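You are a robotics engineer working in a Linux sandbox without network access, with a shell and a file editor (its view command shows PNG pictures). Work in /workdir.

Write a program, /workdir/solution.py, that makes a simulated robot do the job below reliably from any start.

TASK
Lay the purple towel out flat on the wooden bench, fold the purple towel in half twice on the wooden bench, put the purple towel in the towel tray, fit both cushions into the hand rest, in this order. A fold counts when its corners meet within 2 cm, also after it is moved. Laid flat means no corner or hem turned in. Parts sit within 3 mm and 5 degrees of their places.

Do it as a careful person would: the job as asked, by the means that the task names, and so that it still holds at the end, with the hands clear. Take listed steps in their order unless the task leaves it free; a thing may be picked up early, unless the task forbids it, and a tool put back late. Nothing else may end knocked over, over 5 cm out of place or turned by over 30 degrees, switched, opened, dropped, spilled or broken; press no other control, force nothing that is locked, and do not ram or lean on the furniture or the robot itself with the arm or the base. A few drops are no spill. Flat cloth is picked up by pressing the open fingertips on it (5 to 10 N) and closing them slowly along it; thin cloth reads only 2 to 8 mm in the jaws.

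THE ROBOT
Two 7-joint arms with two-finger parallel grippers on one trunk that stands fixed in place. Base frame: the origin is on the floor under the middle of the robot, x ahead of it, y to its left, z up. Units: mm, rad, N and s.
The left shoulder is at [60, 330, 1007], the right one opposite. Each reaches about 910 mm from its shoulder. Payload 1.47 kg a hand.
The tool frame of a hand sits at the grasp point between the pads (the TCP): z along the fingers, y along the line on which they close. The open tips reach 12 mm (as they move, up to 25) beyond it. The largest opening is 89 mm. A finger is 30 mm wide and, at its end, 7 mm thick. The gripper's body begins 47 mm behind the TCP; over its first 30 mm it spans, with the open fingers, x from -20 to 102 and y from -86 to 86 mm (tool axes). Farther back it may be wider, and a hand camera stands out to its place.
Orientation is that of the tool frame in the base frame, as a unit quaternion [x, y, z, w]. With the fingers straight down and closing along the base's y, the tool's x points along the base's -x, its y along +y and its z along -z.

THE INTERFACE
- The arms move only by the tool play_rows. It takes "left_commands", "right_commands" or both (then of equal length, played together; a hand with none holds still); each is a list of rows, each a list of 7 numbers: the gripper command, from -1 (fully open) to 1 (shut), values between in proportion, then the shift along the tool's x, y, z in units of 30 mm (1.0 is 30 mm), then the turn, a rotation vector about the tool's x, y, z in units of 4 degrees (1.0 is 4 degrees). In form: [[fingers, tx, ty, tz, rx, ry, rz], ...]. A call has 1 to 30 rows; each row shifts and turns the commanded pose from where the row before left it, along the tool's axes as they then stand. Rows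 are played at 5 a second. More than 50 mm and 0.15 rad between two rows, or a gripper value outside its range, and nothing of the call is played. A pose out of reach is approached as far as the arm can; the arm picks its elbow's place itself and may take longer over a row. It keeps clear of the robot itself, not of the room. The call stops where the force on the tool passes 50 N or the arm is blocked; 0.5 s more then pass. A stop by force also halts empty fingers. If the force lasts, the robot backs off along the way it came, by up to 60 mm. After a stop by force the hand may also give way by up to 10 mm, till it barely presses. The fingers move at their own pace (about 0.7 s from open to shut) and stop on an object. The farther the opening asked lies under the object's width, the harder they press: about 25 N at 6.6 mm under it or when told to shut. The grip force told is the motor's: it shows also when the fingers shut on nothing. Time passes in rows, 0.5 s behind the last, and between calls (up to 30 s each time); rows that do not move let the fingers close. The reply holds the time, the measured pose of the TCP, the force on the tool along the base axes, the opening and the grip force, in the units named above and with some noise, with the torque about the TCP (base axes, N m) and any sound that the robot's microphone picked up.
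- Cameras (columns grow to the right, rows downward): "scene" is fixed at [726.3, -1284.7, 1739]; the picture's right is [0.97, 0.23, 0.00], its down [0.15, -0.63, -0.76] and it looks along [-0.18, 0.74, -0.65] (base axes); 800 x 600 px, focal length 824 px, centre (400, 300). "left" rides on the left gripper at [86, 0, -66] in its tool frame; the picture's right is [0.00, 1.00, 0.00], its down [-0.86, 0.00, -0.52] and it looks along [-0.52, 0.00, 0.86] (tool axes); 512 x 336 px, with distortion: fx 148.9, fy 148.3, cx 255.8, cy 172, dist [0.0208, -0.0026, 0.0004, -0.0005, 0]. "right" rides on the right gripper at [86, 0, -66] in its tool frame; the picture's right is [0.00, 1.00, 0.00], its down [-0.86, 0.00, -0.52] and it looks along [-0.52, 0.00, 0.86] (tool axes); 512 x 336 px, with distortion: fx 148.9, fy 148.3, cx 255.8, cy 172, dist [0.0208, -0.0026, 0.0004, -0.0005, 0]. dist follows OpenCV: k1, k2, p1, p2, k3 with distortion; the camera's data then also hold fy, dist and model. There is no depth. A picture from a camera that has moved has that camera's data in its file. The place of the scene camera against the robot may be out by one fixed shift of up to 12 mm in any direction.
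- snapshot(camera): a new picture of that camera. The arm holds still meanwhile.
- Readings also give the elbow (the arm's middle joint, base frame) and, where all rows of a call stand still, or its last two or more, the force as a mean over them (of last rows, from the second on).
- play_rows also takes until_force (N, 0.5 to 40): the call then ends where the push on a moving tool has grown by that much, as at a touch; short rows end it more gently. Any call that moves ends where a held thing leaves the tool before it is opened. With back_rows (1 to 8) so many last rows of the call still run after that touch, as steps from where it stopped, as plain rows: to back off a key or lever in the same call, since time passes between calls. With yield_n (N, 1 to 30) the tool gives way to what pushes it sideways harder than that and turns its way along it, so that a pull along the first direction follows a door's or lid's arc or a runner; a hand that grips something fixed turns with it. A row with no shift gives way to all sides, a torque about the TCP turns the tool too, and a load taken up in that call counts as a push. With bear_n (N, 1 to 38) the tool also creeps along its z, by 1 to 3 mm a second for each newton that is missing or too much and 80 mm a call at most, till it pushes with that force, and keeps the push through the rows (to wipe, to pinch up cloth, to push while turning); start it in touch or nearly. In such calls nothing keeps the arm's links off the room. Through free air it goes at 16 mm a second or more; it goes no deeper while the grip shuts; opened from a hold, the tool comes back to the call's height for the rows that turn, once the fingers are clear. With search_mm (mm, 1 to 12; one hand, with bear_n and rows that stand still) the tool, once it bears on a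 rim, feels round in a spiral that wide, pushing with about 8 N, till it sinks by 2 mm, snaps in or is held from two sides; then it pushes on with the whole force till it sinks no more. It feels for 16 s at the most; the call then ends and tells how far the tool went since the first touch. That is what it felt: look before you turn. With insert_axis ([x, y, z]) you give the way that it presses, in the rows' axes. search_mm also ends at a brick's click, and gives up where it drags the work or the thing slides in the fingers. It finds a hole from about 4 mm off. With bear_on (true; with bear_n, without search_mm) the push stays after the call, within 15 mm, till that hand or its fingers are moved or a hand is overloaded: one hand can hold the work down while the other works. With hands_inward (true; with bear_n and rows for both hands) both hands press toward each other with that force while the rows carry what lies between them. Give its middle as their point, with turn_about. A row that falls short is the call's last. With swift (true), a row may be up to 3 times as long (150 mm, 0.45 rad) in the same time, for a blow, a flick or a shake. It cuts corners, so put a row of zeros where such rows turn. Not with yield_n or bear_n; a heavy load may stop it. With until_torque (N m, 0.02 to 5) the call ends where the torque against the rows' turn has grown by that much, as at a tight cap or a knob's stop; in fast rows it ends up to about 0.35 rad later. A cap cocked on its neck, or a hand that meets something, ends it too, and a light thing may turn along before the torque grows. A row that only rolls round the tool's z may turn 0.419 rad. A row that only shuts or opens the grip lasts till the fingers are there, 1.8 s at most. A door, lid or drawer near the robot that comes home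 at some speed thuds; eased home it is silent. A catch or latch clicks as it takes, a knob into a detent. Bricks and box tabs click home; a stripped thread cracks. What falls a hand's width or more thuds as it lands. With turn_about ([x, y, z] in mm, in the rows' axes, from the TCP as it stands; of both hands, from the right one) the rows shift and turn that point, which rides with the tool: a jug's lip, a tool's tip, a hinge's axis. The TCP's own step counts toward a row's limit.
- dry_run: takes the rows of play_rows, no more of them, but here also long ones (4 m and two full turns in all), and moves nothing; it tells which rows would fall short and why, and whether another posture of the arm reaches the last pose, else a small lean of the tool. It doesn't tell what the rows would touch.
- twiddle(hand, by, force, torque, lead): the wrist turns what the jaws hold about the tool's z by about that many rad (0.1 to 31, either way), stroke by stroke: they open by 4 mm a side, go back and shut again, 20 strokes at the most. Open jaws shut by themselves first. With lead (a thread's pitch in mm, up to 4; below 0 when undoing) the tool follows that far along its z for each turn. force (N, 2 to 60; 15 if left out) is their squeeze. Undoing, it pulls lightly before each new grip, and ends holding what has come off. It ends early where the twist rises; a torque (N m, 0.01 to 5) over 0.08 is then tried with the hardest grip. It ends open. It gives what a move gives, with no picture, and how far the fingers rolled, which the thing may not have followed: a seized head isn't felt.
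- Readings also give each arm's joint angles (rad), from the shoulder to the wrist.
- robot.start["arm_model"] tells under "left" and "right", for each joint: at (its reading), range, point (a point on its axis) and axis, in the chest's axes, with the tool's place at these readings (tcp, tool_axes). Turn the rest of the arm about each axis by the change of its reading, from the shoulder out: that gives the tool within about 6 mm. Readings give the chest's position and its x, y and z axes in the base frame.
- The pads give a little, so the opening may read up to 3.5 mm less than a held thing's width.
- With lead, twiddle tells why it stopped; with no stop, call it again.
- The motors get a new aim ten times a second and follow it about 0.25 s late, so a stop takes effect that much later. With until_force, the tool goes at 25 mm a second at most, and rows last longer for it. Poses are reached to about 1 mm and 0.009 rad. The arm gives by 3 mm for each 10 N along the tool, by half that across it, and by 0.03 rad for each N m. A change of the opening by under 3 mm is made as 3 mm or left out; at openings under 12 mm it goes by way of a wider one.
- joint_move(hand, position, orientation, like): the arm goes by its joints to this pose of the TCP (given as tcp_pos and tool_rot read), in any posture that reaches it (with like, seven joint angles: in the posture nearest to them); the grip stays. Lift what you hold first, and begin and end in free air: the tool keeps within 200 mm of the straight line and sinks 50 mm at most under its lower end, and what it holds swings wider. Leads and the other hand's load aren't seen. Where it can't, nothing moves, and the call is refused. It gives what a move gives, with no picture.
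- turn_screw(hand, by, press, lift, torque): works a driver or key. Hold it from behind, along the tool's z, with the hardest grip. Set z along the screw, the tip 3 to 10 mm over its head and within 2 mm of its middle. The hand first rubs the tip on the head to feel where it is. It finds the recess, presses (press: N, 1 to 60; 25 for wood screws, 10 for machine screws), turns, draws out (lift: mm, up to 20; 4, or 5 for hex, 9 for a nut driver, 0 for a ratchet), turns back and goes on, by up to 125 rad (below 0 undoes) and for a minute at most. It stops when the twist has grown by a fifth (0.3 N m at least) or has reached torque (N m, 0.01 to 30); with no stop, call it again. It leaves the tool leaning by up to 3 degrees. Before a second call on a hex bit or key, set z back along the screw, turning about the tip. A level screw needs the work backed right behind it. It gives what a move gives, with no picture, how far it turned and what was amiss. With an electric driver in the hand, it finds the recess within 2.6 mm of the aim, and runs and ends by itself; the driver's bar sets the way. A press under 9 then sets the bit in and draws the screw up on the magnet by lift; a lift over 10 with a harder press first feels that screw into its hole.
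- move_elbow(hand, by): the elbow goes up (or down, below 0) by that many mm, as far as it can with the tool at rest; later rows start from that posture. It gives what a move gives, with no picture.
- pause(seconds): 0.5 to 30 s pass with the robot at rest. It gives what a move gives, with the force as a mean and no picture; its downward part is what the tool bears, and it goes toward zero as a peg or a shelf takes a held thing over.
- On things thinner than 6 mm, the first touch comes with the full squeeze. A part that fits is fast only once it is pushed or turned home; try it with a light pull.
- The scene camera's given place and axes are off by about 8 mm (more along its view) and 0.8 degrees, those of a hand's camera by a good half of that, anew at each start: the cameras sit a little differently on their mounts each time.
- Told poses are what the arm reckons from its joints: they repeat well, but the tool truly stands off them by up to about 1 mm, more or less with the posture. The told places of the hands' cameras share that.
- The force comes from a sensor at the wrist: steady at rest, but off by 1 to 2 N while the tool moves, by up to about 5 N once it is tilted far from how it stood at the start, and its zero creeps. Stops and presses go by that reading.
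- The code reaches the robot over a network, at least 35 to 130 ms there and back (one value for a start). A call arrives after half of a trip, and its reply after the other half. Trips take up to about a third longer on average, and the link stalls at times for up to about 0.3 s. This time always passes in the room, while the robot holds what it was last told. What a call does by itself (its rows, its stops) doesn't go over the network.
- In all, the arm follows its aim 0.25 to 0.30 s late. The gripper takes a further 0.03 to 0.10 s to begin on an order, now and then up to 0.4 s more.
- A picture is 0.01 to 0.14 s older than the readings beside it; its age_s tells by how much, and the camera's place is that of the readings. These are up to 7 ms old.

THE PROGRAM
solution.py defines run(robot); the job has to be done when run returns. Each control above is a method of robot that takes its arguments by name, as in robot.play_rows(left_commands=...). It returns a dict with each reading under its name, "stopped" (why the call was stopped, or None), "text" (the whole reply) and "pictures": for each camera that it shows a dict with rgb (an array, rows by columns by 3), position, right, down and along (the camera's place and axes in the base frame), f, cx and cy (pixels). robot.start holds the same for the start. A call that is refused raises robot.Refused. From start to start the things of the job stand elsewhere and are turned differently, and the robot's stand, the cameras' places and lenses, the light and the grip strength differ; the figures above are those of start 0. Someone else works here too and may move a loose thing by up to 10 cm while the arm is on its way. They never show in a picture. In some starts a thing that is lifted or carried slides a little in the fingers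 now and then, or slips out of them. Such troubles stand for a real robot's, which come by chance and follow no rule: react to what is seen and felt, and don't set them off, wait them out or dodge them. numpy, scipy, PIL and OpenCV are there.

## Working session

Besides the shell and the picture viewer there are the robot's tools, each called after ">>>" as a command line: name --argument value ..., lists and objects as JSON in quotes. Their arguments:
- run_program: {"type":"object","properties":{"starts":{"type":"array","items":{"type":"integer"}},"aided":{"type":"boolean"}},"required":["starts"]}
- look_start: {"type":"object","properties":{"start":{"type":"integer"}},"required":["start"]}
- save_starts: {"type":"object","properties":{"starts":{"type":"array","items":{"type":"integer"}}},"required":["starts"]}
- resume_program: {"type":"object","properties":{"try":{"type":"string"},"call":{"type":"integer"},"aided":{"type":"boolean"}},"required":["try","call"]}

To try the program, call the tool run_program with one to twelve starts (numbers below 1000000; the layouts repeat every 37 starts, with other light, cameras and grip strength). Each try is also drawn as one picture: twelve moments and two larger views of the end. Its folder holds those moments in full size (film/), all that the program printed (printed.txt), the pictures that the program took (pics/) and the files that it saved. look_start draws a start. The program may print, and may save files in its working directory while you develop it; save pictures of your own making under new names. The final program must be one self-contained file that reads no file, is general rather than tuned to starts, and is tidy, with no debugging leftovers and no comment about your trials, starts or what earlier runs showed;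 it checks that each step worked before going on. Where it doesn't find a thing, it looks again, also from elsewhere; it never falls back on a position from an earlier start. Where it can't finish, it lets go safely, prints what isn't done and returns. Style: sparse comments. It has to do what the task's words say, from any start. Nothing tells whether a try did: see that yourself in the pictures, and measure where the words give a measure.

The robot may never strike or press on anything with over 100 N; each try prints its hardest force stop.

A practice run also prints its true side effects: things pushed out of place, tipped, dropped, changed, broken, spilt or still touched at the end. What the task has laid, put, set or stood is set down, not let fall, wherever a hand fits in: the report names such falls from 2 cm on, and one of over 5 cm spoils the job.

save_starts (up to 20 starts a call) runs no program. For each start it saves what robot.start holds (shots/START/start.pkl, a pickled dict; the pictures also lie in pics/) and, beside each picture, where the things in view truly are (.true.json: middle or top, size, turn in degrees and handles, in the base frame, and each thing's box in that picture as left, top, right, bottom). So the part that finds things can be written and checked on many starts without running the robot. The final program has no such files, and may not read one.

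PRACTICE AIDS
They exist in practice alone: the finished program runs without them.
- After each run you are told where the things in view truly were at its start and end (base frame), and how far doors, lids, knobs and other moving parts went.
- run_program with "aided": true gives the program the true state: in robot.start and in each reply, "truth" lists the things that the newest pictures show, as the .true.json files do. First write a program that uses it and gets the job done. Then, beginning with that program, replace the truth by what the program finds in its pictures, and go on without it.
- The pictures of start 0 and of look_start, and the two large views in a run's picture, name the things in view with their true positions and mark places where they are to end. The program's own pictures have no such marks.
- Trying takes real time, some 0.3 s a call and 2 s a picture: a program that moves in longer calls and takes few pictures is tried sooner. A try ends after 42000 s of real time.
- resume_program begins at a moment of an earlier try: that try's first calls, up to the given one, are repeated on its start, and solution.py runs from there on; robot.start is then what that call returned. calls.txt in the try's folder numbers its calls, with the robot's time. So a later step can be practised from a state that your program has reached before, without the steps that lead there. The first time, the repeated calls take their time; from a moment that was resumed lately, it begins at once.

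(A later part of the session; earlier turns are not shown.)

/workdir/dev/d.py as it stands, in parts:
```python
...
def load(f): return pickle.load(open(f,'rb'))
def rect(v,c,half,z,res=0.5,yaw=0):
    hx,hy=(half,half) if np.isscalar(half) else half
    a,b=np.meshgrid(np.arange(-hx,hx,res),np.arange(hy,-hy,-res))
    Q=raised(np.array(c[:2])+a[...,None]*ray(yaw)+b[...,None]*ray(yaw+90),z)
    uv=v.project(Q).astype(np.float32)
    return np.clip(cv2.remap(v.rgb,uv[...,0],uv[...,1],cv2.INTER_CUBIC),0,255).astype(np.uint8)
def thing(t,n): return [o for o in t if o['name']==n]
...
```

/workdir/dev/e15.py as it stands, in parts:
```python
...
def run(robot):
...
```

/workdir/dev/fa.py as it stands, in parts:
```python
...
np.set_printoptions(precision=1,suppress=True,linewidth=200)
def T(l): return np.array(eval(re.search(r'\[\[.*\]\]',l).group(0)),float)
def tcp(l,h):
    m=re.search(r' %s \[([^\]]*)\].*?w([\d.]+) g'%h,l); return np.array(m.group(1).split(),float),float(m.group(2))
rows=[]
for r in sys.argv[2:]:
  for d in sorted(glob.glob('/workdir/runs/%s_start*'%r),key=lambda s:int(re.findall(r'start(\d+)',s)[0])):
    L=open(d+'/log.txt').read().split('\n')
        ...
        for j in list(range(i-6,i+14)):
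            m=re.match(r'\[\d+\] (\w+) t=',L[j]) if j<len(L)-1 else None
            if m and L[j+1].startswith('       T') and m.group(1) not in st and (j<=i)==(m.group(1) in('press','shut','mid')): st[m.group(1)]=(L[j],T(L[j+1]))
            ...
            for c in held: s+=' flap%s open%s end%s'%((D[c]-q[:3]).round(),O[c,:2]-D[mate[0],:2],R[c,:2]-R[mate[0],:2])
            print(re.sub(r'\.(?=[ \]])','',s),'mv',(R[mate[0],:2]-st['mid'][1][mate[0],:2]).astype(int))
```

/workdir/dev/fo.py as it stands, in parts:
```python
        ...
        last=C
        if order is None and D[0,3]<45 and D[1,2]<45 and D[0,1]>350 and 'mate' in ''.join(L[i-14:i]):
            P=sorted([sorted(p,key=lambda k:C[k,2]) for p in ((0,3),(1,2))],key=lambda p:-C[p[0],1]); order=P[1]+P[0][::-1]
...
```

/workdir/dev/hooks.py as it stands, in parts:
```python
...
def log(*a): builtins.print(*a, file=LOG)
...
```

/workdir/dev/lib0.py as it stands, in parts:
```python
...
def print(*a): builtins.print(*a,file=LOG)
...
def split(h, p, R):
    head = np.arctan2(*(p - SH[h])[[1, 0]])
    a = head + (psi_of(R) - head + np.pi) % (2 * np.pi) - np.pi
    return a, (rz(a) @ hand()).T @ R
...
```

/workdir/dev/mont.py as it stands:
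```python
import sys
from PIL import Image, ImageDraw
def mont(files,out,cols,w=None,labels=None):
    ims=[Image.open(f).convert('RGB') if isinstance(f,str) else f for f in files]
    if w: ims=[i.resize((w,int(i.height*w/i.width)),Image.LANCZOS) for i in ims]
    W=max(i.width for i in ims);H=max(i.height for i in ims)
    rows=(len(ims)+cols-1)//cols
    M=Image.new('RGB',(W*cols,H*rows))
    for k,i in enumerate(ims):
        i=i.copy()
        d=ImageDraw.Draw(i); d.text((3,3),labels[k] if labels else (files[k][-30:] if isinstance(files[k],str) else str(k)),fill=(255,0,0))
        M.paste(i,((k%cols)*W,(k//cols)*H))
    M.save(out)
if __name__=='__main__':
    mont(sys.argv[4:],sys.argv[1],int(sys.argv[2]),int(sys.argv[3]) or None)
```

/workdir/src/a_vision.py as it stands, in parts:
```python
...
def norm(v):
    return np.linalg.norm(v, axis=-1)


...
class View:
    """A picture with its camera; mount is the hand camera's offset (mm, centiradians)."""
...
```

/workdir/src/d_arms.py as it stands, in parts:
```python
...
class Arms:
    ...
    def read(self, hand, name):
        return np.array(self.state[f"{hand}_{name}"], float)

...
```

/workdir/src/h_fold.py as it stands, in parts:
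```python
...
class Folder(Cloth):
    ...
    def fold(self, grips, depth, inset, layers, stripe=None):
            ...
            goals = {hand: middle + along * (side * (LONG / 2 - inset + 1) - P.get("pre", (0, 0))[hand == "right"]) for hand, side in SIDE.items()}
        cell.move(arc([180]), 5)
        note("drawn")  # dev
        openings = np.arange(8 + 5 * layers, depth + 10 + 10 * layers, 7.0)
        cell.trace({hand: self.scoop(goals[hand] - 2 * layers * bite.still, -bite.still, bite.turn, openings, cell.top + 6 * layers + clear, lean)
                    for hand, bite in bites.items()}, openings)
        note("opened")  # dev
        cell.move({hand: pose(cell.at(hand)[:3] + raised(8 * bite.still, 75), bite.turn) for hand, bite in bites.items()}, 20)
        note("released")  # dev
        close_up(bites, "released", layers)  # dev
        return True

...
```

>>> run_program --starts '[1,2,4,7,9,11,16,18,20,22,25,29]' --aided true

```text
start 1: the program ran to its end; ended at 291 s after 121 calls; force stops 0; side effects: none; picture: runs/028_start1/film.png
truly, at the start (base frame, mm): purple towel middle [413.0, 267.0, 762.0], its own corners [[329.0, 320.0, 743.0], [416.0, 212.0, 743.0], [530.0, 240.0, 745.0], [360.0, 344.0, 752.0]], 25% lying open; wooden bench top [680.0, -95.0, 740.0], turned 90.0 degrees; mani tray top [450.0, -440.0, 744.0], turned -90.0 degrees; hand rest middle [736.0, -410.0, 769.0], turned -88.0 degrees; cushion middle [633.0, -411.0, 756.0], turned -85.0 degrees; cushion middle [645.0, -542.0, 756.0], turned 93.0 degrees; towel tray middle [450.0, -440.0, 751.0], turned -90.0 degrees
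truly, at the end (base frame, mm): purple towel middle [598.0, 5.0, 745.0], its own corners [[691.0, 224.0, 743.0], [606.0, -142.0, 743.0], [553.0, -222.0, 746.0], [427.0, 153.0, 743.0]], 79% lying open; wooden bench top [680.0, -95.0, 740.0], turned 90.0 degrees; mani tray top [450.0, -440.0, 744.0], turned -90.0 degrees; hand rest middle [736.0, -410.0, 769.0], turned -88.0 degrees; cushion middle [633.0, -411.0, 756.0], turned -85.0 degrees; cushion middle [645.0, -542.0, 756.0], turned 93.0 degrees; towel tray middle [450.0, -440.0, 751.0], turned -90.0 degrees

start 2: the program ran to its end; ended at 224 s after 112 calls; force stops 0; side effects: none; picture: runs/028_start2/film.png
truly, at the start (base frame, mm): purple towel middle [420.0, 318.0, 762.0], its own corners [[331.0, 366.0, 743.0], [422.0, 261.0, 743.0], [531.0, 306.0, 743.0], [385.0, 465.0, 744.0]], 28% lying open; wooden bench top [680.0, 5.0, 740.0], turned 90.0 degrees; mani tray top [451.0, -358.0, 744.0], turned -92.0 degrees; hand rest middle [789.0, -379.0, 769.0], turned -10.0 degrees; cushion middle [656.0, -258.0, 756.0], turned -87.0 degrees; cushion middle [633.0, -360.0, 756.0], turned -90.0 degrees
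truly, at the end (base frame, mm): purple towel middle [445.0, -332.0, 757.0], its own corners [[349.0, -272.0, 760.0], [354.0, -269.0, 754.0], [363.0, -246.0, 770.0], [363.0, -292.0, 765.0]], 28% lying open; wooden bench top [680.0, 5.0, 740.0], turned 90.0 degrees; mani tray top [451.0, -358.0, 744.0], turned -92.0 degrees; hand rest middle [789.0, -379.0, 769.0], turned -10.0 degrees; cushion middle [656.0, -258.0, 756.0], turned -87.0 degrees; cushion middle [633.0, -360.0, 756.0], turned -90.0 degrees; towel tray middle [451.0, -358.0, 751.0], turned -92.0 degrees

start 4: the program ran to its end; ended at 185 s after 97 calls; force stops 0; side effects: none; picture: runs/028_start4/film.png
truly, at the start (base frame, mm): purple towel middle [471.0, 96.0, 762.0], its own corners [[378.0, 136.0, 743.0], [474.0, 37.0, 743.0], [587.0, 61.0, 743.0], [430.0, 242.0, 744.0]], 29% lying open; wooden bench top [680.0, -195.0, 740.0], turned 90.0 degrees; mani tray top [464.0, -558.0, 744.0], turned -90.0 degrees; hand rest middle [750.0, -472.0, 769.0], turned -101.0 degrees; cushion middle [645.0, -480.0, 756.0], turned -90.0 degrees; cushion middle [643.0, -588.0, 756.0], turned -89.0 degrees; towel tray middle [464.0, -558.0, 751.0], turned -90.0 degrees
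truly, at the end (base frame, mm): purple towel middle [453.0, -538.0, 756.0], its own corners [[364.0, -483.0, 768.0], [357.0, -476.0, 747.0], [351.0, -494.0, 755.0], [350.0, -480.0, 765.0]], 25% lying open; wooden bench top [680.0, -195.0, 740.0], turned 90.0 degrees; mani tray top [464.0, -558.0, 744.0], turned -90.0 degrees; hand rest middle [750.0, -472.0, 769.0], turned -101.0 degrees; cushion middle [645.0, -480.0, 756.0], turned -90.0 degrees; cushion middle [643.0, -588.0, 756.0], turned -89.0 degrees; towel tray middle [464.0, -558.0, 751.0], turned -90.0 degrees

start 7: the program ran to its end; ended at 225 s after 112 calls; force stops 0; side effects: none; picture: runs/028_start7/film.png
truly, at the start (base frame, mm): purple towel middle [423.0, 315.0, 762.0], its own corners [[350.0, 386.0, 743.0], [408.0, 260.0, 743.0], [524.0, 248.0, 743.0], [435.0, 466.0, 744.0]], 29% lying open; wooden bench top [680.0, -45.0, 740.0], turned 90.0 degrees; mani tray top [450.0, -390.0, 744.0], turned -90.0 degrees; hand rest middle [794.0, -465.0, 769.0], turned -100.0 degrees; cushion middle [648.0, -340.0, 756.0], turned -101.0 degrees; cushion middle [658.0, -460.0, 756.0], turned -90.0 degrees; towel tray middle [450.0, -390.0, 751.0], turned -90.0 degrees
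truly, at the end (base frame, mm): purple towel middle [445.0, -372.0, 757.0], its own corners [[352.0, -307.0, 759.0], [357.0, -304.0, 753.0], [361.0, -287.0, 748.0], [369.0, -309.0, 769.0]], 27% lying open; wooden bench top [680.0, -45.0, 740.0], turned 90.0 degrees; mani tray top [450.0, -390.0, 744.0], turned -90.0 degrees; hand rest middle [794.0, -465.0, 769.0], turned -100.0 degrees; cushion middle [648.0, -340.0, 756.0], turned -101.0 degrees; cushion middle [658.0, -460.0, 756.0], turned -90.0 degrees; towel tray middle [450.0, -390.0, 751.0], turned -90.0 degrees

start 9: the program ran to its end; ended at 266 s after 132 calls; force stops 0; side effects: none; picture: runs/028_start9/film.png
truly, at the start (base frame, mm): purple towel middle [481.0, 165.0, 761.0], its own corners [[418.0, 242.0, 743.0], [457.0, 109.0, 743.0], [576.0, 89.0, 743.0], [512.0, 314.0, 744.0]], 29% lying open; wooden bench top [730.0, -145.0, 740.0], turned 90.0 degrees; mani tray top [487.0, -515.0, 744.0], turned -93.0 degrees; hand rest middle [835.0, -424.0, 769.0], turned -178.0 degrees; cushion middle [689.0, -468.0, 756.0], turned -87.0 degrees; cushion middle [698.0, -580.0, 756.0], turned 22.0 degrees; towel tray middle [487.0, -515.0, 751.0], turned -93.0 degrees
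truly, at the end (base frame, mm): purple towel middle [480.0, -497.0, 757.0], its own corners [[379.0, -441.0, 761.0], [385.0, -440.0, 754.0], [386.0, -428.0, 748.0], [395.0, -448.0, 767.0]], 26% lying open; wooden bench top [730.0, -145.0, 740.0], turned 90.0 degrees; mani tray top [487.0, -515.0, 744.0], turned -93.0 degrees; hand rest middle [835.0, -424.0, 769.0], turned -178.0 degrees; cushion middle [689.0, -468.0, 756.0], turned -87.0 degrees; cushion middle [698.0, -580.0, 756.0], turned 22.0 degrees; towel tray middle [487.0, -515.0, 751.0], turned -93.0 degrees

start 11: the program ran to its end; ended at 228 s after 114 calls; force stops 0; side effects: none; picture: runs/028_start11/film.png
truly, at the start (base frame, mm): purple towel middle [439.0, 193.0, 762.0], its own corners [[368.0, 262.0, 743.0], [425.0, 138.0, 743.0], [544.0, 135.0, 744.0], [440.0, 340.0, 743.0]], 28% lying open; wooden bench top [630.0, -145.0, 740.0], turned 90.0 degrees; mani tray top [403.0, -486.0, 744.0], turned -93.0 degrees; hand rest middle [744.0, -446.0, 769.0], turned -132.0 degrees; cushion middle [592.0, -412.0, 756.0], turned -83.0 degrees; cushion middle [601.0, -537.0, 756.0], turned -88.0 degrees; towel tray middle [403.0, -486.0, 751.0], turned -93.0 degrees
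truly, at the end (base frame, mm): purple towel middle [394.0, -465.0, 758.0], its own corners [[294.0, -408.0, 761.0], [297.0, -410.0, 755.0], [303.0, -399.0, 747.0], [313.0, -414.0, 768.0]], 24% lying open; wooden bench top [630.0, -145.0, 740.0], turned 90.0 degrees; mani tray top [403.0, -486.0, 744.0], turned -93.0 degrees; hand rest middle [744.0, -446.0, 769.0], turned -132.0 degrees; cushion middle [592.0, -412.0, 756.0], turned -83.0 degrees; cushion middle [601.0, -537.0, 756.0], turned -88.0 degrees; towel tray middle [403.0, -486.0, 751.0], turned -93.0 degrees

start 16: the program ran to its end; ended at 281 s after 134 calls; force stops 0; side effects: none; picture: runs/028_start16/film.png
truly, at the start (base frame, mm): purple towel middle [400.0, 134.0, 762.0], its own corners [[333.0, 208.0, 743.0], [382.0, 80.0, 743.0], [503.0, 82.0, 743.0], [409.0, 282.0, 743.0]], 28% lying open; wooden bench top [630.0, -195.0, 740.0], turned 90.0 degrees; mani tray top [402.0, -545.0, 744.0], turned -86.0 degrees; hand rest middle [733.0, -640.0, 769.0], turned 99.0 degrees; cushion middle [608.0, -466.0, 756.0], turned 1.0 degrees; cushion middle [614.0, -581.0, 756.0], turned -93.0 degrees; towel tray middle [402.0, -545.0, 751.0], turned -86.0 degrees
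truly, at the end (base frame, mm): purple towel middle [597.0, 27.0, 743.0], its own corners [[361.0, 85.0, 743.0], [731.0, 224.0, 749.0], [829.0, -27.0, 749.0], [465.0, -172.0, 744.0]], 100% lying open; wooden bench top [630.0, -195.0, 740.0], turned 90.0 degrees; mani tray top [402.0, -545.0, 744.0], turned -86.0 degrees; hand rest middle [733.0, -640.0, 769.0], turned 99.0 degrees; cushion middle [608.0, -466.0, 756.0], turned 1.0 degrees; cushion middle [614.0, -581.0, 756.0], turned -93.0 degrees

start 18: the program ran to its end; ended at 272 s after 142 calls; force stops 0; side effects: none; picture: runs/028_start18/film.png
truly, at the start (base frame, mm): purple towel middle [543.0, 135.0, 762.0], its own corners [[498.0, 225.0, 743.0], [513.0, 85.0, 743.0], [622.0, 41.0, 743.0], [543.0, 226.0, 753.0]], 26% lying open; wooden bench top [730.0, -145.0, 740.0], turned 90.0 degrees; mani tray top [489.0, -534.0, 744.0], turned -94.0 degrees; hand rest middle [847.0, -435.0, 769.0], turned 49.0 degrees; cushion middle [678.0, -428.0, 756.0], turned -90.0 degrees; cushion middle [683.0, -534.0, 756.0], turned -89.0 degrees
truly, at the end (base frame, mm): purple towel middle [484.0, -514.0, 756.0], its own corners [[399.0, -451.0, 769.0], [397.0, -445.0, 747.0], [384.0, -460.0, 752.0], [380.0, -455.0, 760.0]], 26% lying open; wooden bench top [730.0, -145.0, 740.0], turned 90.0 degrees; mani tray top [489.0, -534.0, 744.0], turned -94.0 degrees; hand rest middle [847.0, -435.0, 769.0], turned 49.0 degrees; cushion middle [678.0, -428.0, 756.0], turned -90.0 degrees; cushion middle [683.0, -534.0, 756.0], turned -89.0 degrees; towel tray middle [489.0, -534.0, 751.0], turned -94.0 degrees

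start 20: the program ran to its end; ended at 215 s after 114 calls; force stops 0; side effects: none; picture: runs/028_start20/film.png
truly, at the start (base frame, mm): purple towel middle [448.0, 138.0, 762.0], its own corners [[400.0, 226.0, 743.0], [420.0, 87.0, 743.0], [536.0, 58.0, 748.0], [446.0, 228.0, 752.0]], 25% lying open; wooden bench top [680.0, -195.0, 740.0], turned 90.0 degrees; mani tray top [449.0, -532.0, 744.0], turned -94.0 degrees; hand rest middle [791.0, -572.0, 769.0], turned -56.0 degrees; cushion middle [638.0, -462.0, 756.0], turned -91.0 degrees; cushion middle [649.0, -565.0, 756.0], turned -100.0 degrees; towel tray middle [449.0, -532.0, 751.0], turned -94.0 degrees
truly, at the end (base frame, mm): purple towel middle [441.0, -505.0, 757.0], its own corners [[351.0, -443.0, 758.0], [355.0, -438.0, 753.0], [352.0, -421.0, 759.0], [364.0, -456.0, 766.0]], 27% lying open; wooden bench top [680.0, -195.0, 740.0], turned 90.0 degrees; mani tray top [449.0, -532.0, 744.0], turned -94.0 degrees; hand rest middle [791.0, -572.0, 769.0], turned -56.0 degrees; cushion middle [638.0, -462.0, 756.0], turned -91.0 degrees; cushion middle [649.0, -565.0, 756.0], turned -100.0 degrees; towel tray middle [449.0, -532.0, 751.0], turned -94.0 degrees

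start 22: the program ran to its end; ended at 214 s after 110 calls; force stops 0; side effects: none; picture: runs/028_start22/film.png
truly, at the start (base frame, mm): purple towel middle [434.0, 335.0, 762.0], its own corners [[378.0, 419.0, 743.0], [409.0, 282.0, 743.0], [523.0, 251.0, 743.0], [425.0, 423.0, 752.0]], 26% lying open; wooden bench top [630.0, 5.0, 740.0], turned 90.0 degrees; mani tray top [400.0, -340.0, 744.0], turned -90.0 degrees; hand rest middle [695.0, -340.0, 769.0], turned -90.0 degrees; cushion middle [586.0, -256.0, 756.0], turned 76.0 degrees; cushion middle [592.0, -364.0, 756.0], turned 72.0 degrees
truly, at the end (base frame, mm): purple towel middle [394.0, -323.0, 757.0], its own corners [[298.0, -263.0, 757.0], [299.0, -270.0, 753.0], [299.0, -253.0, 748.0], [311.0, -266.0, 764.0]], 25% lying open; wooden bench top [630.0, 5.0, 740.0], turned 90.0 degrees; mani tray top [400.0, -340.0, 744.0], turned -90.0 degrees; hand rest middle [695.0, -340.0, 769.0], turned -90.0 degrees; cushion middle [586.0, -256.0, 756.0], turned 76.0 degrees; cushion middle [592.0, -364.0, 756.0], turned 72.0 degrees; towel tray middle [400.0, -340.0, 751.0], turned -90.0 degrees

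start 25: the program ran to its end; ended at 228 s after 117 calls; force stops 0; side effects: none; picture: runs/028_start25/film.png
truly, at the start (base frame, mm): purple towel middle [521.0, 302.0, 762.0], its own corners [[451.0, 373.0, 743.0], [503.0, 247.0, 743.0], [623.0, 245.0, 749.0], [531.0, 454.0, 744.0]], 29% lying open; wooden bench top [680.0, -95.0, 740.0], turned 90.0 degrees; mani tray top [459.0, -466.0, 744.0], turned -91.0 degrees; hand rest middle [780.0, -383.0, 769.0], turned 72.0 degrees; cushion middle [663.0, -371.0, 756.0], turned -92.0 degrees; cushion middle [650.0, -528.0, 756.0], turned -69.0 degrees; towel tray middle [459.0, -466.0, 751.0], turned -91.0 degrees
truly, at the end (base frame, mm): purple towel middle [453.0, -449.0, 759.0], its own corners [[360.0, -386.0, 758.0], [357.0, -384.0, 752.0], [361.0, -382.0, 747.0], [376.0, -390.0, 766.0]], 24% lying open; wooden bench top [680.0, -95.0, 740.0], turned 90.0 degrees; mani tray top [459.0, -466.0, 744.0], turned -91.0 degrees; hand rest middle [780.0, -383.0, 769.0], turned 72.0 degrees; cushion middle [663.0, -371.0, 756.0], turned -92.0 degrees; cushion middle [650.0, -528.0, 756.0], turned -69.0 degrees; towel tray middle [459.0, -466.0, 751.0], turned -91.0 degrees

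start 29: the program ran to its end; ended at 261 s after 123 calls; force stops 0; side effects: none; picture: runs/028_start29/film.png
truly, at the start (base frame, mm): purple towel middle [388.0, 162.0, 761.0], its own corners [[299.0, 209.0, 743.0], [390.0, 106.0, 743.0], [503.0, 151.0, 743.0], [361.0, 313.0, 743.0]], 28% lying open; wooden bench top [680.0, -195.0, 740.0], turned 90.0 degrees; mani tray top [451.0, -532.0, 744.0], turned -85.0 degrees; hand rest middle [793.0, -509.0, 769.0], turned 49.0 degrees; cushion middle [646.0, -439.0, 756.0], turned -84.0 degrees; cushion middle [644.0, -642.0, 756.0], turned -86.0 degrees; towel tray middle [451.0, -532.0, 751.0], turned -85.0 degrees
truly, at the end (base frame, mm): purple towel middle [441.0, -516.0, 758.0], its own corners [[339.0, -464.0, 759.0], [336.0, -466.0, 753.0], [344.0, -459.0, 748.0], [357.0, -465.0, 769.0]], 25% lying open; wooden bench top [680.0, -195.0, 740.0], turned 90.0 degrees; mani tray top [451.0, -533.0, 744.0], turned -85.0 degrees; hand rest middle [793.0, -509.0, 769.0], turned 49.0 degrees; cushion middle [646.0, -439.0, 756.0], turned -84.0 degrees; cushion middle [644.0, -642.0, 756.0], turned -86.0 degrees; towel tray middle [451.0, -533.0, 751.0], turned -85.0 degrees
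```

```bash
cd /workdir; sed -i "s/L\[i-14:i\]/L[i-22:i]/" dev/fo.py; python3 dev/fo.py 028; for s in 2 4 7 9 11 18 20 22 25 29; do echo -n "$s: "; grep -h "^V " runs/028_start$s/log.txt; grep -h "^S \(down\|turned\|gate\|over\|last\)" runs/028_start$s/log.txt | cut -c3-100 | sed 's/spread //; s/at \[[^]]*\] //'; done; grep -h "TXT" runs/028_*/log.txt | grep -v "touch\|elbow \[" | cut -c1-200
```

```text
028_1 
028_2  F1 L -4  -3 R -1   0 w10.8 (-1,0|-2,0|2,11)=11 5:
028_4  F1 L -5  -8 R -3  -4 w13.2 (-3,-3|-9,-4|-5,8)=12 4:
028_7  F1 L -5  -5 R  0   1 w11.2 (0,-1|0,-4|1,8)=12 5:
028_9  F1 L -7  -5 R  1   2 w11.2 (1,-4|-4,-5|-1,9)=14 4:
028_11  F1 L -6  -4 R  3   1 w12.8 (3,0|0,-3|4,7)=10 5:
028_16  F1 L -3   0 R 10  -1
028_18  F1 L  0  -7 R  3  -6 w9.6 (3,-6|2,-15|-6,6)=22 5:
028_20  F1 L -5  -3 R  0   2 w12.5 (0,2|-2,1|0,14)=14 4:
028_22  F1 L -3  -2 R  4   0 w12.5 (3,0|-3,0|-4,12)=13 5:
028_25  F1 L -8  -5 R -2  -1 w11.5 (-3,-2|-2,-4|2,7)=11 4:
028_29  F1 L -4  -7 R -2   2 w12.0 (-2,-6|-7,-4|-5,10)=16 5:
2: V 58 52 18
down 11 [[-1, 0], [-2, 0], [3, 10]] z [3, 9, 17, 24] top 34.0
turned 29 [[1, 0], [1, -2], [24, -16]] z [3, 9, 19, 24] top 60.0
gate 25 [[-6, -11], [-9, -11], [5, -25]] z [3, 8, 14, 20] top 95.0
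over 49 [[-3, -25], [-8, -28], [9, -48]] z [4, 32, 37, 39] top 95.0
last 46 [[-9, -23], [-14, -26], [0, -46]] z [30, 14, 20, 25] top 42.0
4: V 48 40 12
down 12 [[-2, -3], [-9, -4], [-5, 7]] z [3, 11, 25, 30] top 33.0
turned 13 [[-2, -3], [-8, 8], [4, 8]] z [3, 11, 23, 28] top 65.0
gate 15 [[-3, -1], [-7, 13], [4, 10]] z [3, 12, 19, 23] top 92.0
over 20 [[-6, -19], [-12, -3], [0, -3]] z [15, 16, 27, 32] top 91.0
last 19 [[-6, -18], [-7, -4], [7, -7]] z [7, 15, 25, 28] top 44.0
7: V 58 40 12
down 12 [[0, -1], [0, -4], [2, 8]] z [3, 9, 15, 28] top 41.0
turned 17 [[3, -5], [0, -5], [15, -7]] z [3, 9, 15, 28] top 59.0
gate 13 [[-2, -11], [-5, -10], [6, -12]] z [3, 9, 14, 22] top 97.0
over 26 [[-2, -21], [-7, -24], [9, -24]] z [27, 29, 33, 44] top 98.0
last 23 [[-4, -17], [-9, -20], [8, -22]] z [8, 13, 19, 29] top 41.0
9: V 48 52 18
down 15 [[1, -4], [-4, -5], [0, 9]] z [3, 12, 18, 28] top 32.0
turned 18 [[-2, -1], [-4, 2], [10, -9]] z [3, 13, 20, 29] top 61.0
gate 15 [[-2, -1], [-5, 2], [7, -7]] z [3, 10, 15, 23] top 86.0
over 23 [[1, -9], [-7, -12], [13, -19]] z [24, 22, 27, 43] top 87.0
last 22 [[-1, -12], [-7, -13], [9, -20]] z [8, 14, 21, 27] top 47.0
11: V 58 52 18
down 11 [[3, 0], [0, -3], [5, 7]] z [3, 12, 18, 29] top 34.0
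turned 23 [[2, -3], [-2, 0], [21, 0]] z [3, 14, 21, 26] top 58.0
gate 18 [[0, -2], [-3, 3], [15, -1]] z [3, 9, 15, 20] top 95.0
over 18 [[-3, -12], [-10, -10], [8, -11]] z [9, 14, 19, 31] top 94.0
last 20 [[-6, -11], [-9, -9], [10, -15]] z [7, 15, 21, 28] top 47.0
18: V 58 40 12
down 23 [[3, -6], [3, -15], [-6, 6]] z [3, 8, 16, 26] top 36.0
turned 23 [[-6, -4], [-14, -3], [6, 8]] z [3, 8, 16, 27] top 70.0
gate 22 [[-6, -4], [-14, 0], [6, 10]] z [3, 8, 15, 23] top 108.0
over 21 [[-11, -17], [-18, -11], [-2, -2]] z [7, 11, 18, 27] top 107.0
last 20 [[-13, -15], [-17, -10], [2, -6]] z [7, 12, 20, 29] top 46.0
20: V 48 52 18
down 14 [[0, 2], [-2, 1], [0, 14]] z [4, 10, 16, 27] top 34.0
turned 23 [[4, 1], [4, -1], [20, -11]] z [4, 10, 20, 26] top 56.0
gate 23 [[4, -4], [3, -6], [16, -16]] z [4, 10, 15, 21] top 83.0
over 44 [[8, -22], [4, -29], [16, -41]] z [21, 36, 38, 40] top 82.0
last 37 [[3, -17], [-1, -22], [12, -35]] z [19, 13, 18, 26] top 38.0
22: V 58 52 18
down 13 [[3, 0], [-3, 0], [-3, 12]] z [3, 9, 13, 24] top 35.0
turned 16 [[4, -7], [3, 1], [12, -10]] z [3, 9, 13, 25] top 65.0
gate 14 [[3, -8], [2, 2], [14, -1]] z [3, 9, 11, 19] top 100.0
over 17 [[3, -17], [-2, -10], [13, -10]] z [7, 13, 18, 23] top 102.0
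last 18 [[0, -17], [-1, -10], [12, -13]] z [8, 13, 17, 24] top 46.0
25: V 48 40 12
down 12 [[-2, -1], [-2, -4], [2, 7]] z [3, 9, 15, 29] top 39.0
turned 21 [[-2, 1], [-1, -1], [18, -4]] z [3, 9, 15, 29] top 60.0
gate 16 [[-2, 2], [-1, 1], [13, -3]] z [3, 9, 15, 22] top 86.0
over 19 [[-5, -5], [-3, -7], [13, -10]] z [27, 31, 37, 42] top 86.0
last 20 [[-4, -2], [-1, -4], [15, -8]] z [7, 12, 18, 26] top 46.0
29: V 58 40 12
down 16 [[-2, -7], [-7, -5], [-4, 9]] z [3, 11, 16, 29] top 41.0
turned 18 [[-6, 0], [-5, 4], [12, 0]] z [3, 10, 15, 27] top 64.0
gate 16 [[-6, 1], [-4, 5], [10, 2]] z [3, 9, 14, 22] top 99.0
over 19 [[-8, -8], [-6, -5], [11, -4]] z [15, 19, 25, 34] top 99.0
last 21 [[-8, -7], [-5, -5], [13, -6]] z [8, 13, 19, 29] top 48.0
   TXT[51] ['stopped in row 7 (left hand): the held thing left the tool; the commanded pose is now the measured one']
   TXT[19] ['stopped in row 2 (left hand): the held thing left the tool; the commanded pose is now the measured one']
```

```bash
cd /workdir && cat > dev/fb.py <<'EOF'
# closed-loop fold anatomy: fb.py 1|2 run...
import sys,re,glob,numpy as np
np.set_printoptions(precision=1,suppress=True,linewidth=200)
def T(l): return np.array(eval(re.search(r'\[\[.*\]\]',l).group(0)),float)
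def tcp(l,h):
    m=re.search(r' %s \[([^\]]*)\].*?w([\d.]+) g'%h,l); return np.array(m.group(1).split(),float),float(m.group(2))
def tips(q): return q[:2]+24.4*np.sin(np.radians(q[4:]))
for r in sys.argv[2:]:
  for d in sorted(glob.glob('/workdir/runs/%s_start*'%r),key=lambda s:int(re.findall(r'start(\d+)',s)[0])):
    L=[l for l in open(d+'/log.txt').read().split('\n') if 'TXT' not in l]
    for i,l in enumerate(L):
        if not l.startswith('* lean'): continue
        mates=[x for x in L[i:i+8] if x.startswith('* mate')]; two=len(mates)==2
        if two!=(sys.argv[1]=='1'): continue
        st={}
        for j in list(range(i-4,min(i+16,len(L)-1))):
            m=re.match(r'\[\d+\] (\w+) t=',L[j])
            if m and L[j+1].startswith('       T') and m.group(1) not in st: st[m.group(1)]=(L[j],T(L[j+1]))
        if not {'press','down','drawn','released','opened'}<=set(st): continue
        P0=st['press'][1]
        for k,h in enumerate('lr'[:1+two]):
            p,_=tcp(st['press'][0],h); q0,_=tcp(st['down'][0],h); q,w=tcp(st['drawn'][0],h); D0=st['down'][1]; D=st['drawn'][1]; R=st['released'][1]; O=st['opened'][1]
            est=np.array(re.findall(r'\[([^\]]*)\]',mates[k])[-1].split(),float)
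            held=sorted(np.argsort(np.linalg.norm(P0[:,:2]-p[:2],axis=1))[:2-two],key=lambda c:-P0[c,2])
            mate=sorted([c for c in np.argsort(np.linalg.norm(D0[:,:2]-est,axis=1)) if c not in held][:2-two],key=lambda c:P0[c,2])
            s='%s %s L%2d w%4.1f est%s pull%s tip%s'%(d[14:].replace('start','').ljust(7),h,int(l.split()[-1]),w,(est-D0[mate[0],:2]).round(),(q-q0)[:2].round(),(tips(q)-D[mate[0],:2]).round())
            for c in held: s+=' flap%s end%s'%((D[c]-q[:3]).round(),np.r_[R[c,:2]-R[mate[0],:2],R[c,2]-740])
            if not two: s+=' '+' '.join(x[:5] for x in [x for x in L[i:i+8] if x.startswith('* stripe')][0].split()[2:4])
            print(re.sub(r'\[ +','[',re.sub(r' +',' ',re.sub(r'\.(?=[ \]])','',s))),'mv',(R[mate[0],:2]-D0[mate[0],:2]).astype(int))
EOF
python3 dev/fb.py 1 028; python3 dev/fb.py 2 028; grep -h "^place" runs/028_start{1,2,4}/log.txt
```

```text
028_2 l L22 w 4.3 est[-6 1] pull[-3 -4] tip[29 -14] flap[9 9 -19] end[-4 -3 20] mv [-4  1]
028_2 r L22 w 3.2 est[-0 -0] pull[2 -2] tip[34 16] flap[0 -8 1] end[-1 0 9] mv [ 0 -3]
028_4 l L12 w 4.4 est[-0 -2] pull[-2 -4] tip[36 -20] flap[3 3 -7] end[-5 -8 12] mv [0 0]
028_4 r L12 w 4.4 est[-2 -1] pull[-2 -4] tip[34 13] flap[7 -11 -25] end[-3 -4 11] mv [0 0]
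028_7 l L 0 w 3.3 est[-7 -3] pull[-1 -4] tip[30 -19] flap[1 12 6] end[-5 -5 12] mv [-2  0]
028_7 r L 0 w 4.0 est[1 -1] pull[1 -2] tip[39 11] flap[0 5 -6] end[0 1 9] mv [0 0]
028_9 l L22 w 4.3 est[-2 -4] pull[-0 -4] tip[33 -19] flap[8 13 -19] end[-7 -5 11] mv [-1  0]
028_9 r L22 w 5.2 est[-0 -0] pull[-4 -1] tip[33 14] flap[10 -2 -22] end[1 2 15] mv [0 0]
028_11 l L12 w 4.0 est[-2 -1] pull[-6 -6] tip[34 -20] flap[4 7 -11] end[-6 -4 10] mv [-1  0]
028_11 r L12 w 3.6 est[1 0] pull[-2 -3] tip[36 13] flap[4 -6 -16] end[3 1 15] mv [0 0]
028_16 l L 0 w 4.8 est[-5 -2] pull[-3 -3] tip[34 -11] flap[1 11 -25] end[-3 0 16] mv [-2 -2]
028_16 r L 0 w 4.0 est[-1 -2] pull[-15 -1] tip[50 0] flap[0 -9 -21] end[10 -1 19] mv [-15   5]
028_18 l L22 w 2.9 est[2 -0] pull[6 -6] tip[33 -19] flap[3 7 -5] end[0 -7 11] mv [3 0]
028_18 r L22 w 4.3 est[-0 -1] pull[-3 -2] tip[35 12] flap[8 -10 -17] end[3 -6 9] mv [-1  0]
028_20 l L12 w 4.3 est[-6 -2] pull[-3 -9] tip[30 -18] flap[4 3 -10] end[-5 -3 18] mv [-3  3]
028_20 r L12 w 3.5 est[0 -1] pull[-2 -3] tip[36 11] flap[1 -4 -5] end[0 2 11] mv [0 0]
028_22 l L 0 w 5.0 est[-4 -2] pull[0 -3] tip[32 -19] flap[2 14 -22] end[-3 -2 16] mv [-2  0]
028_22 r L 0 w 3.3 est[-1 1] pull[-11 -0] tip[41 9] flap[0 -8 -3] end[4 0 9] mv [-9  4]
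028_25 l L22 w 4.3 est[-5 1] pull[-4 -4] tip[28 -18] flap[10 10 -20] end[-8 -5 12] mv [-1  0]
028_25 r L22 w 3.1 est[1 -0] pull[2 -5] tip[39 6] flap[0 -9 -1] end[-2 -1 9] mv [-2  3]
028_29 l L12 w 4.8 est[-3 -2] pull[-6 -5] tip[33 -20] flap[7 8 -24] end[-4 -7 21] mv [0 0]
028_29 r L12 w 4.3 est[-0 -2] pull[3 0] tip[37 12] flap[6 -4 -24] end[-2 2 17] mv [1 0]
028_2 l L22 w10.0 est[1 -1] pull[6 -5] tip[24 38] flap[-19 1 -0] end[-2 0 18] flap[-14 8 -14] end[2 11 24] 99 72.70 mv [ 7 -7]
028_4 l L12 w12.8 est[-0 -4] pull[6 -3] tip[21 36] flap[-29 7 -8] end[-9 -4 25] flap[-26 10 -23] end[-5 8 30] 99 70.63 mv [ 7 -7]
028_7 l L20 w 8.4 est[-1 -3] pull[1 2] tip[29 36] flap[-20 2 2] end[0 -4 16] flap[-20 12 -21] end[1 8 28] 99 67.39 mv [ 2 -3]
028_9 l L14 w 9.9 est[-2 -3] pull[6 -0] tip[21 33] flap[-22 2 -2] end[-4 -5 18] flap[-20 13 -26] end[-1 9 28] 99 70.34 mv [ 6 -4]
028_11 l L18 w12.4 est[14 -3] pull[17 0] tip[26 35] flap[-24 0 3] end[0 -3 18] flap[-20 11 -23] end[4 7 29] 99 71.46 mv [19 -6]
028_18 l L16 w 7.6 est[0 -6] pull[5 3] tip[37 35] flap[-18 -1 12] end[2 -15 16] flap[-28 13 -18] end[-6 6 25] 99 65.87 mv [ -9 -49]
028_20 l L18 w12.1 est[-1 1] pull[4 -2] tip[25 40] flap[-22 3 0] end[-2 1 16] flap[-20 13 -22] end[0 14 27] 99 71.67 mv [ 4 -6]
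028_22 l L22 w11.9 est[6 -1] pull[9 -4] tip[30 37] flap[-24 5 3] end[-3 0 16] flap[-18 7 -11] end[-4 12 25] 99 70.99 mv [11 -8]
028_25 l L22 w11.3 est[7 -4] pull[12 -2] tip[28 32] flap[-24 3 6] end[-2 -4 15] flap[-18 13 -20] end[2 7 29] 99 71.96 mv [13 -7]
028_29 l L18 w10.8 est[-4 -1] pull[7 -1] tip[19 36] flap[-24 0 6] end[-7 -4 16] flap[-20 12 -22] end[-5 10 29] 99 72.60 mv [ 7 -7]
place {'lax': 15, 'pre': (3, 0), 'rel1': (0, 8, 1), 'rel2': (22, 3, -9), 'high': 48, 'aside': 52, 'over': 18}
place {'lax': 15, 'pre': (3, 0), 'rel1': (22, 10, -2), 'rel2': (22, 3, -9), 'high': 58, 'aside': 52, 'over': 18}
place {'lax': 15, 'pre': (3, 0), 'rel1': (12, 16, 0), 'rel2': (22, 3, -9), 'high': 48, 'aside': 40, 'over': 12}
```

```bash
cd /workdir && for s in 2 4 7 9 11 18 20 22 25 29; do echo -n "$s: "; sed -n '/^V /,$p' runs/028_start$s/log.txt | grep "^\[[0-9]*\] \(shut\|turned\|gate\|over\|in\) t" | sed 's/.*\] \([a-z]*\) t=.* F\(\[.*\]\) \(w[0-9.]*\).*/\1 \3/' | tr '\n' ' '; echo; done; cat > /tmp/v3.py <<'EOF'
exec(open('/workdir/dev/d.py').read())
ims=[];labs=[]
for f in sorted(glob.glob('/workdir/runs/%s*/p*_tray.pkl'%sys.argv[1])):
    p,t,m=load(f); v=View(p,m); c=thing(t,'towel tray')[0]['centre']
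    im=rect(v,c,(150,125),757,1,0)
    ims.append(Image.fromarray(im)); labs.append(f[17:25])
for f in sorted(glob.glob('/workdir/runs/%s*/p*_stack.pkl'%sys.argv[1])):
    p,t,m=load(f); v=View(p,m); C=np.array(thing(t,'purple towel')[0]['own_corners'],float)
    c=C.mean(0)+(60,-45,0); im=rect(v,c,(90,75),757,0.6,0)
    ims.append(Image.fromarray(im)); labs.append(f[17:25])
mont(ims,'/workdir/view/a.png',5,300,labs)
EOF
python3 /tmp/v3.py 028
```

```text
2: shut w13.5 turned w9.2 gate w9.2 over w9.2 in w9.7 
4: shut w16.8 turned w14.0 gate w14.0 over w14.0 in w14.4 
7: shut w14.3 turned w9.9 gate w9.9 over w9.9 in w9.7 
9: shut w16.8 turned w13.6 gate w13.6 over w13.6 in w13.6 
11: shut w16.0 turned w13.6 gate w13.6 over w13.6 in w14.0 
18: shut w16.1 turned w14.4 gate w14.4 over w14.4 in w14.8 
20: shut w14.4 turned w10.1 gate w10.1 over w10.1 in w10.5 
22: shut w18.8 turned w12.9 gate w12.9 over w12.9 in w13.5 
25: shut w14.4 turned w12.0 gate w12.0 over w12.0 in w12.5 
29: shut w14.8 turned w14.0 gate w14.0 over w14.0 in w14.4 
```

View /workdir/view/a.png

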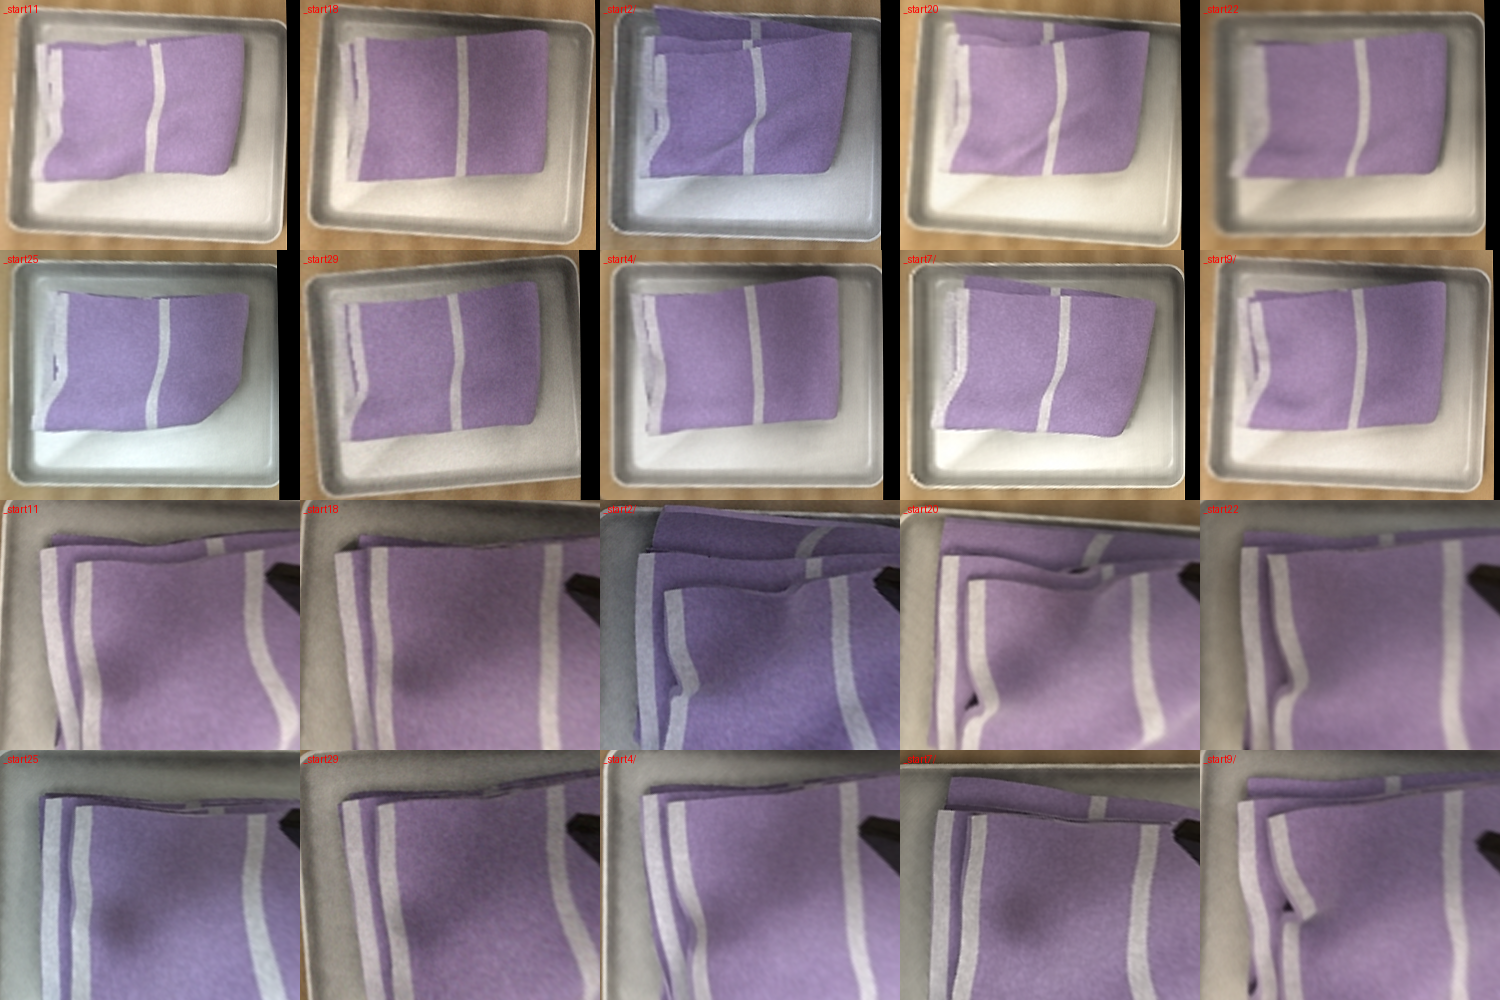

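```bash
cd /workdir && ls -d runs/02[4-6]*; for d in runs/02[4-6]*; do echo $d; grep -h "^R \|shut t\|turned t" $d/log.txt | sed 's/\] \([a-z]*\) t=.* \(w[0-9.]*\) .*/\1 \2/; s/at \[[^]]*\] //' | cut -c1-110; grep -o "P.update(.*" $d/solution.py 2>/dev/null; done | head -70; ls runs/028_start4; tail -22 runs/028_start4/calls.txt | cut -c1-150
```

```text
runs/024_start6
runs/025_start6
runs/026_start6
runs/024_start6
R down spread 14 [[0, 0], [-3, -12], [-5, 2]] z [3, 9, 21, 29] top 43.0
[8shut w18.0
R shut spread 14 [[0, 0], [-3, -12], [-5, 2]] z [3, 9, 20, 28] top 48.0
[10turned w16.0
R turned spread 17 [[0, 0], [-12, -1], [2, 8]] z [3, 9, 19, 28] top 59.0
R gate spread 16 [[0, -1], [-12, 1], [1, 10]] z [3, 9, 19, 25] top 90.0
R over spread 19 [[0, -12], [-13, -11], [1, 2]] z [7, 13, 23, 30] top 91.0
R in spread 20 [[-1, -13], [-14, -10], [5, -3]] z [8, 13, 23, 31] top 50.0
R opened spread 19 [[-1, -13], [-13, -10], [5, -3]] z [8, 13, 23, 31] top 49.0
R released spread 20 [[-1, -13], [-14, -10], [5, -3]] z [8, 13, 23, 31] top 48.0
R last spread 20 [[-1, -13], [-14, -10], [5, -3]] z [8, 13, 23, 31] top 48.0
P.update(dict(depth=54, pin=12, low=25, high=55))
runs/025_start6
R down spread 14 [[0, 0], [-3, -12], [-5, 2]] z [3, 9, 21, 29] top 43.0
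[8shut w15.2
R shut spread 14 [[0, 0], [-4, -12], [-5, 2]] z [3, 9, 20, 28] top 47.0
[10turned w13.2
R turned spread 15 [[1, 0], [-12, 0], [1, 7]] z [3, 9, 19, 28] top 58.0
R gate spread 14 [[0, -1], [-14, 1], [-2, 9]] z [3, 9, 17, 20] top 109.0
R over spread 17 [[3, -6], [-14, -6], [-1, 2]] z [7, 12, 20, 25] top 110.0
R in spread 16 [[3, -8], [-13, -6], [1, -2]] z [7, 13, 23, 30] top 53.0
R opened spread 16 [[3, -7], [-13, -5], [1, -1]] z [7, 13, 23, 30] top 50.0
R released spread 16 [[3, -8], [-13, -6], [1, -2]] z [7, 13, 23, 30] top 49.0
R last spread 16 [[3, -8], [-13, -6], [1, -2]] z [7, 13, 23, 30] top 49.0
P.update(dict(depth=54, pin=12, low=25, high=75, aside=0))
runs/026_start6
R down spread 14 [[0, 0], [-3, -12], [-5, 2]] z [3, 9, 21, 29] top 41.0
[8shut w12.8
R shut spread 14 [[0, 1], [-2, -12], [-5, 2]] z [3, 9, 20, 29] top 56.0
[10turned w11.2
R turned spread 18 [[1, 0], [-12, 0], [5, 6]] z [3, 9, 18, 29] top 63.0
R gate spread 16 [[0, 1], [-13, 2], [2, 7]] z [3, 9, 18, 21] top 102.0
R over spread 16 [[0, -1], [-15, -3], [0, 3]] z [7, 13, 20, 26] top 102.0
R in spread 18 [[1, -1], [-13, -1], [5, 1]] z [7, 13, 23, 31] top 61.0
R opened spread 18 [[1, -1], [-13, -1], [5, 1]] z [7, 13, 23, 31] top 54.0
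R released spread 18 [[1, 0], [-13, -1], [5, 2]] z [7, 13, 23, 30] top 52.0
R last spread 18 [[1, 0], [-13, -1], [5, 2]] z [7, 13, 23, 30] top 52.0
P.update(dict(depth=54, pin=12, low=25, high=60, aside=35))
c01_press1l.pkl
c02_press1r.pkl
c03_shut1l.pkl
c04_shut1r.pkl
c05_released1l.pkl
c06_released1r.pkl
c07_press2l.pkl
c08_shut2l.pkl
c09_released2l.pkl
calls.txt
down1left50.pkl
down1right51.pkl
down2left67.pkl
film
film.png
log.txt
mount.pkl
p01_tray.pkl
p02_stack.pkl
pics
printed.txt
solution.py
v01.pkl
v02.pkl
v03.pkl
v04.pkl
v05.pkl
76 138.8 s snapshot
77 142.3 s play_rows
78 142.4 s snapshot
79 146.6 s play_rows
80 148.7 s joint_move
81 149.6 s play_rows
82 151.4 s play_rows
83 156.1 s play_rows
84 157.6 s play_rows
85 163.0 s play_rows
86 166.6 s play_rows
87 168.9 s play_rows
88 170.9 s play_rows
89 173.3 s play_rows
90 174.7 s play_rows
91 176.0 s play_rows
92 177.6 s joint_move
93 179.1 s play_rows
94 179.1 s snapshot
95 184.5 s play_rows
96 185.2 s play_rows
97 185.3 s snapshot
```

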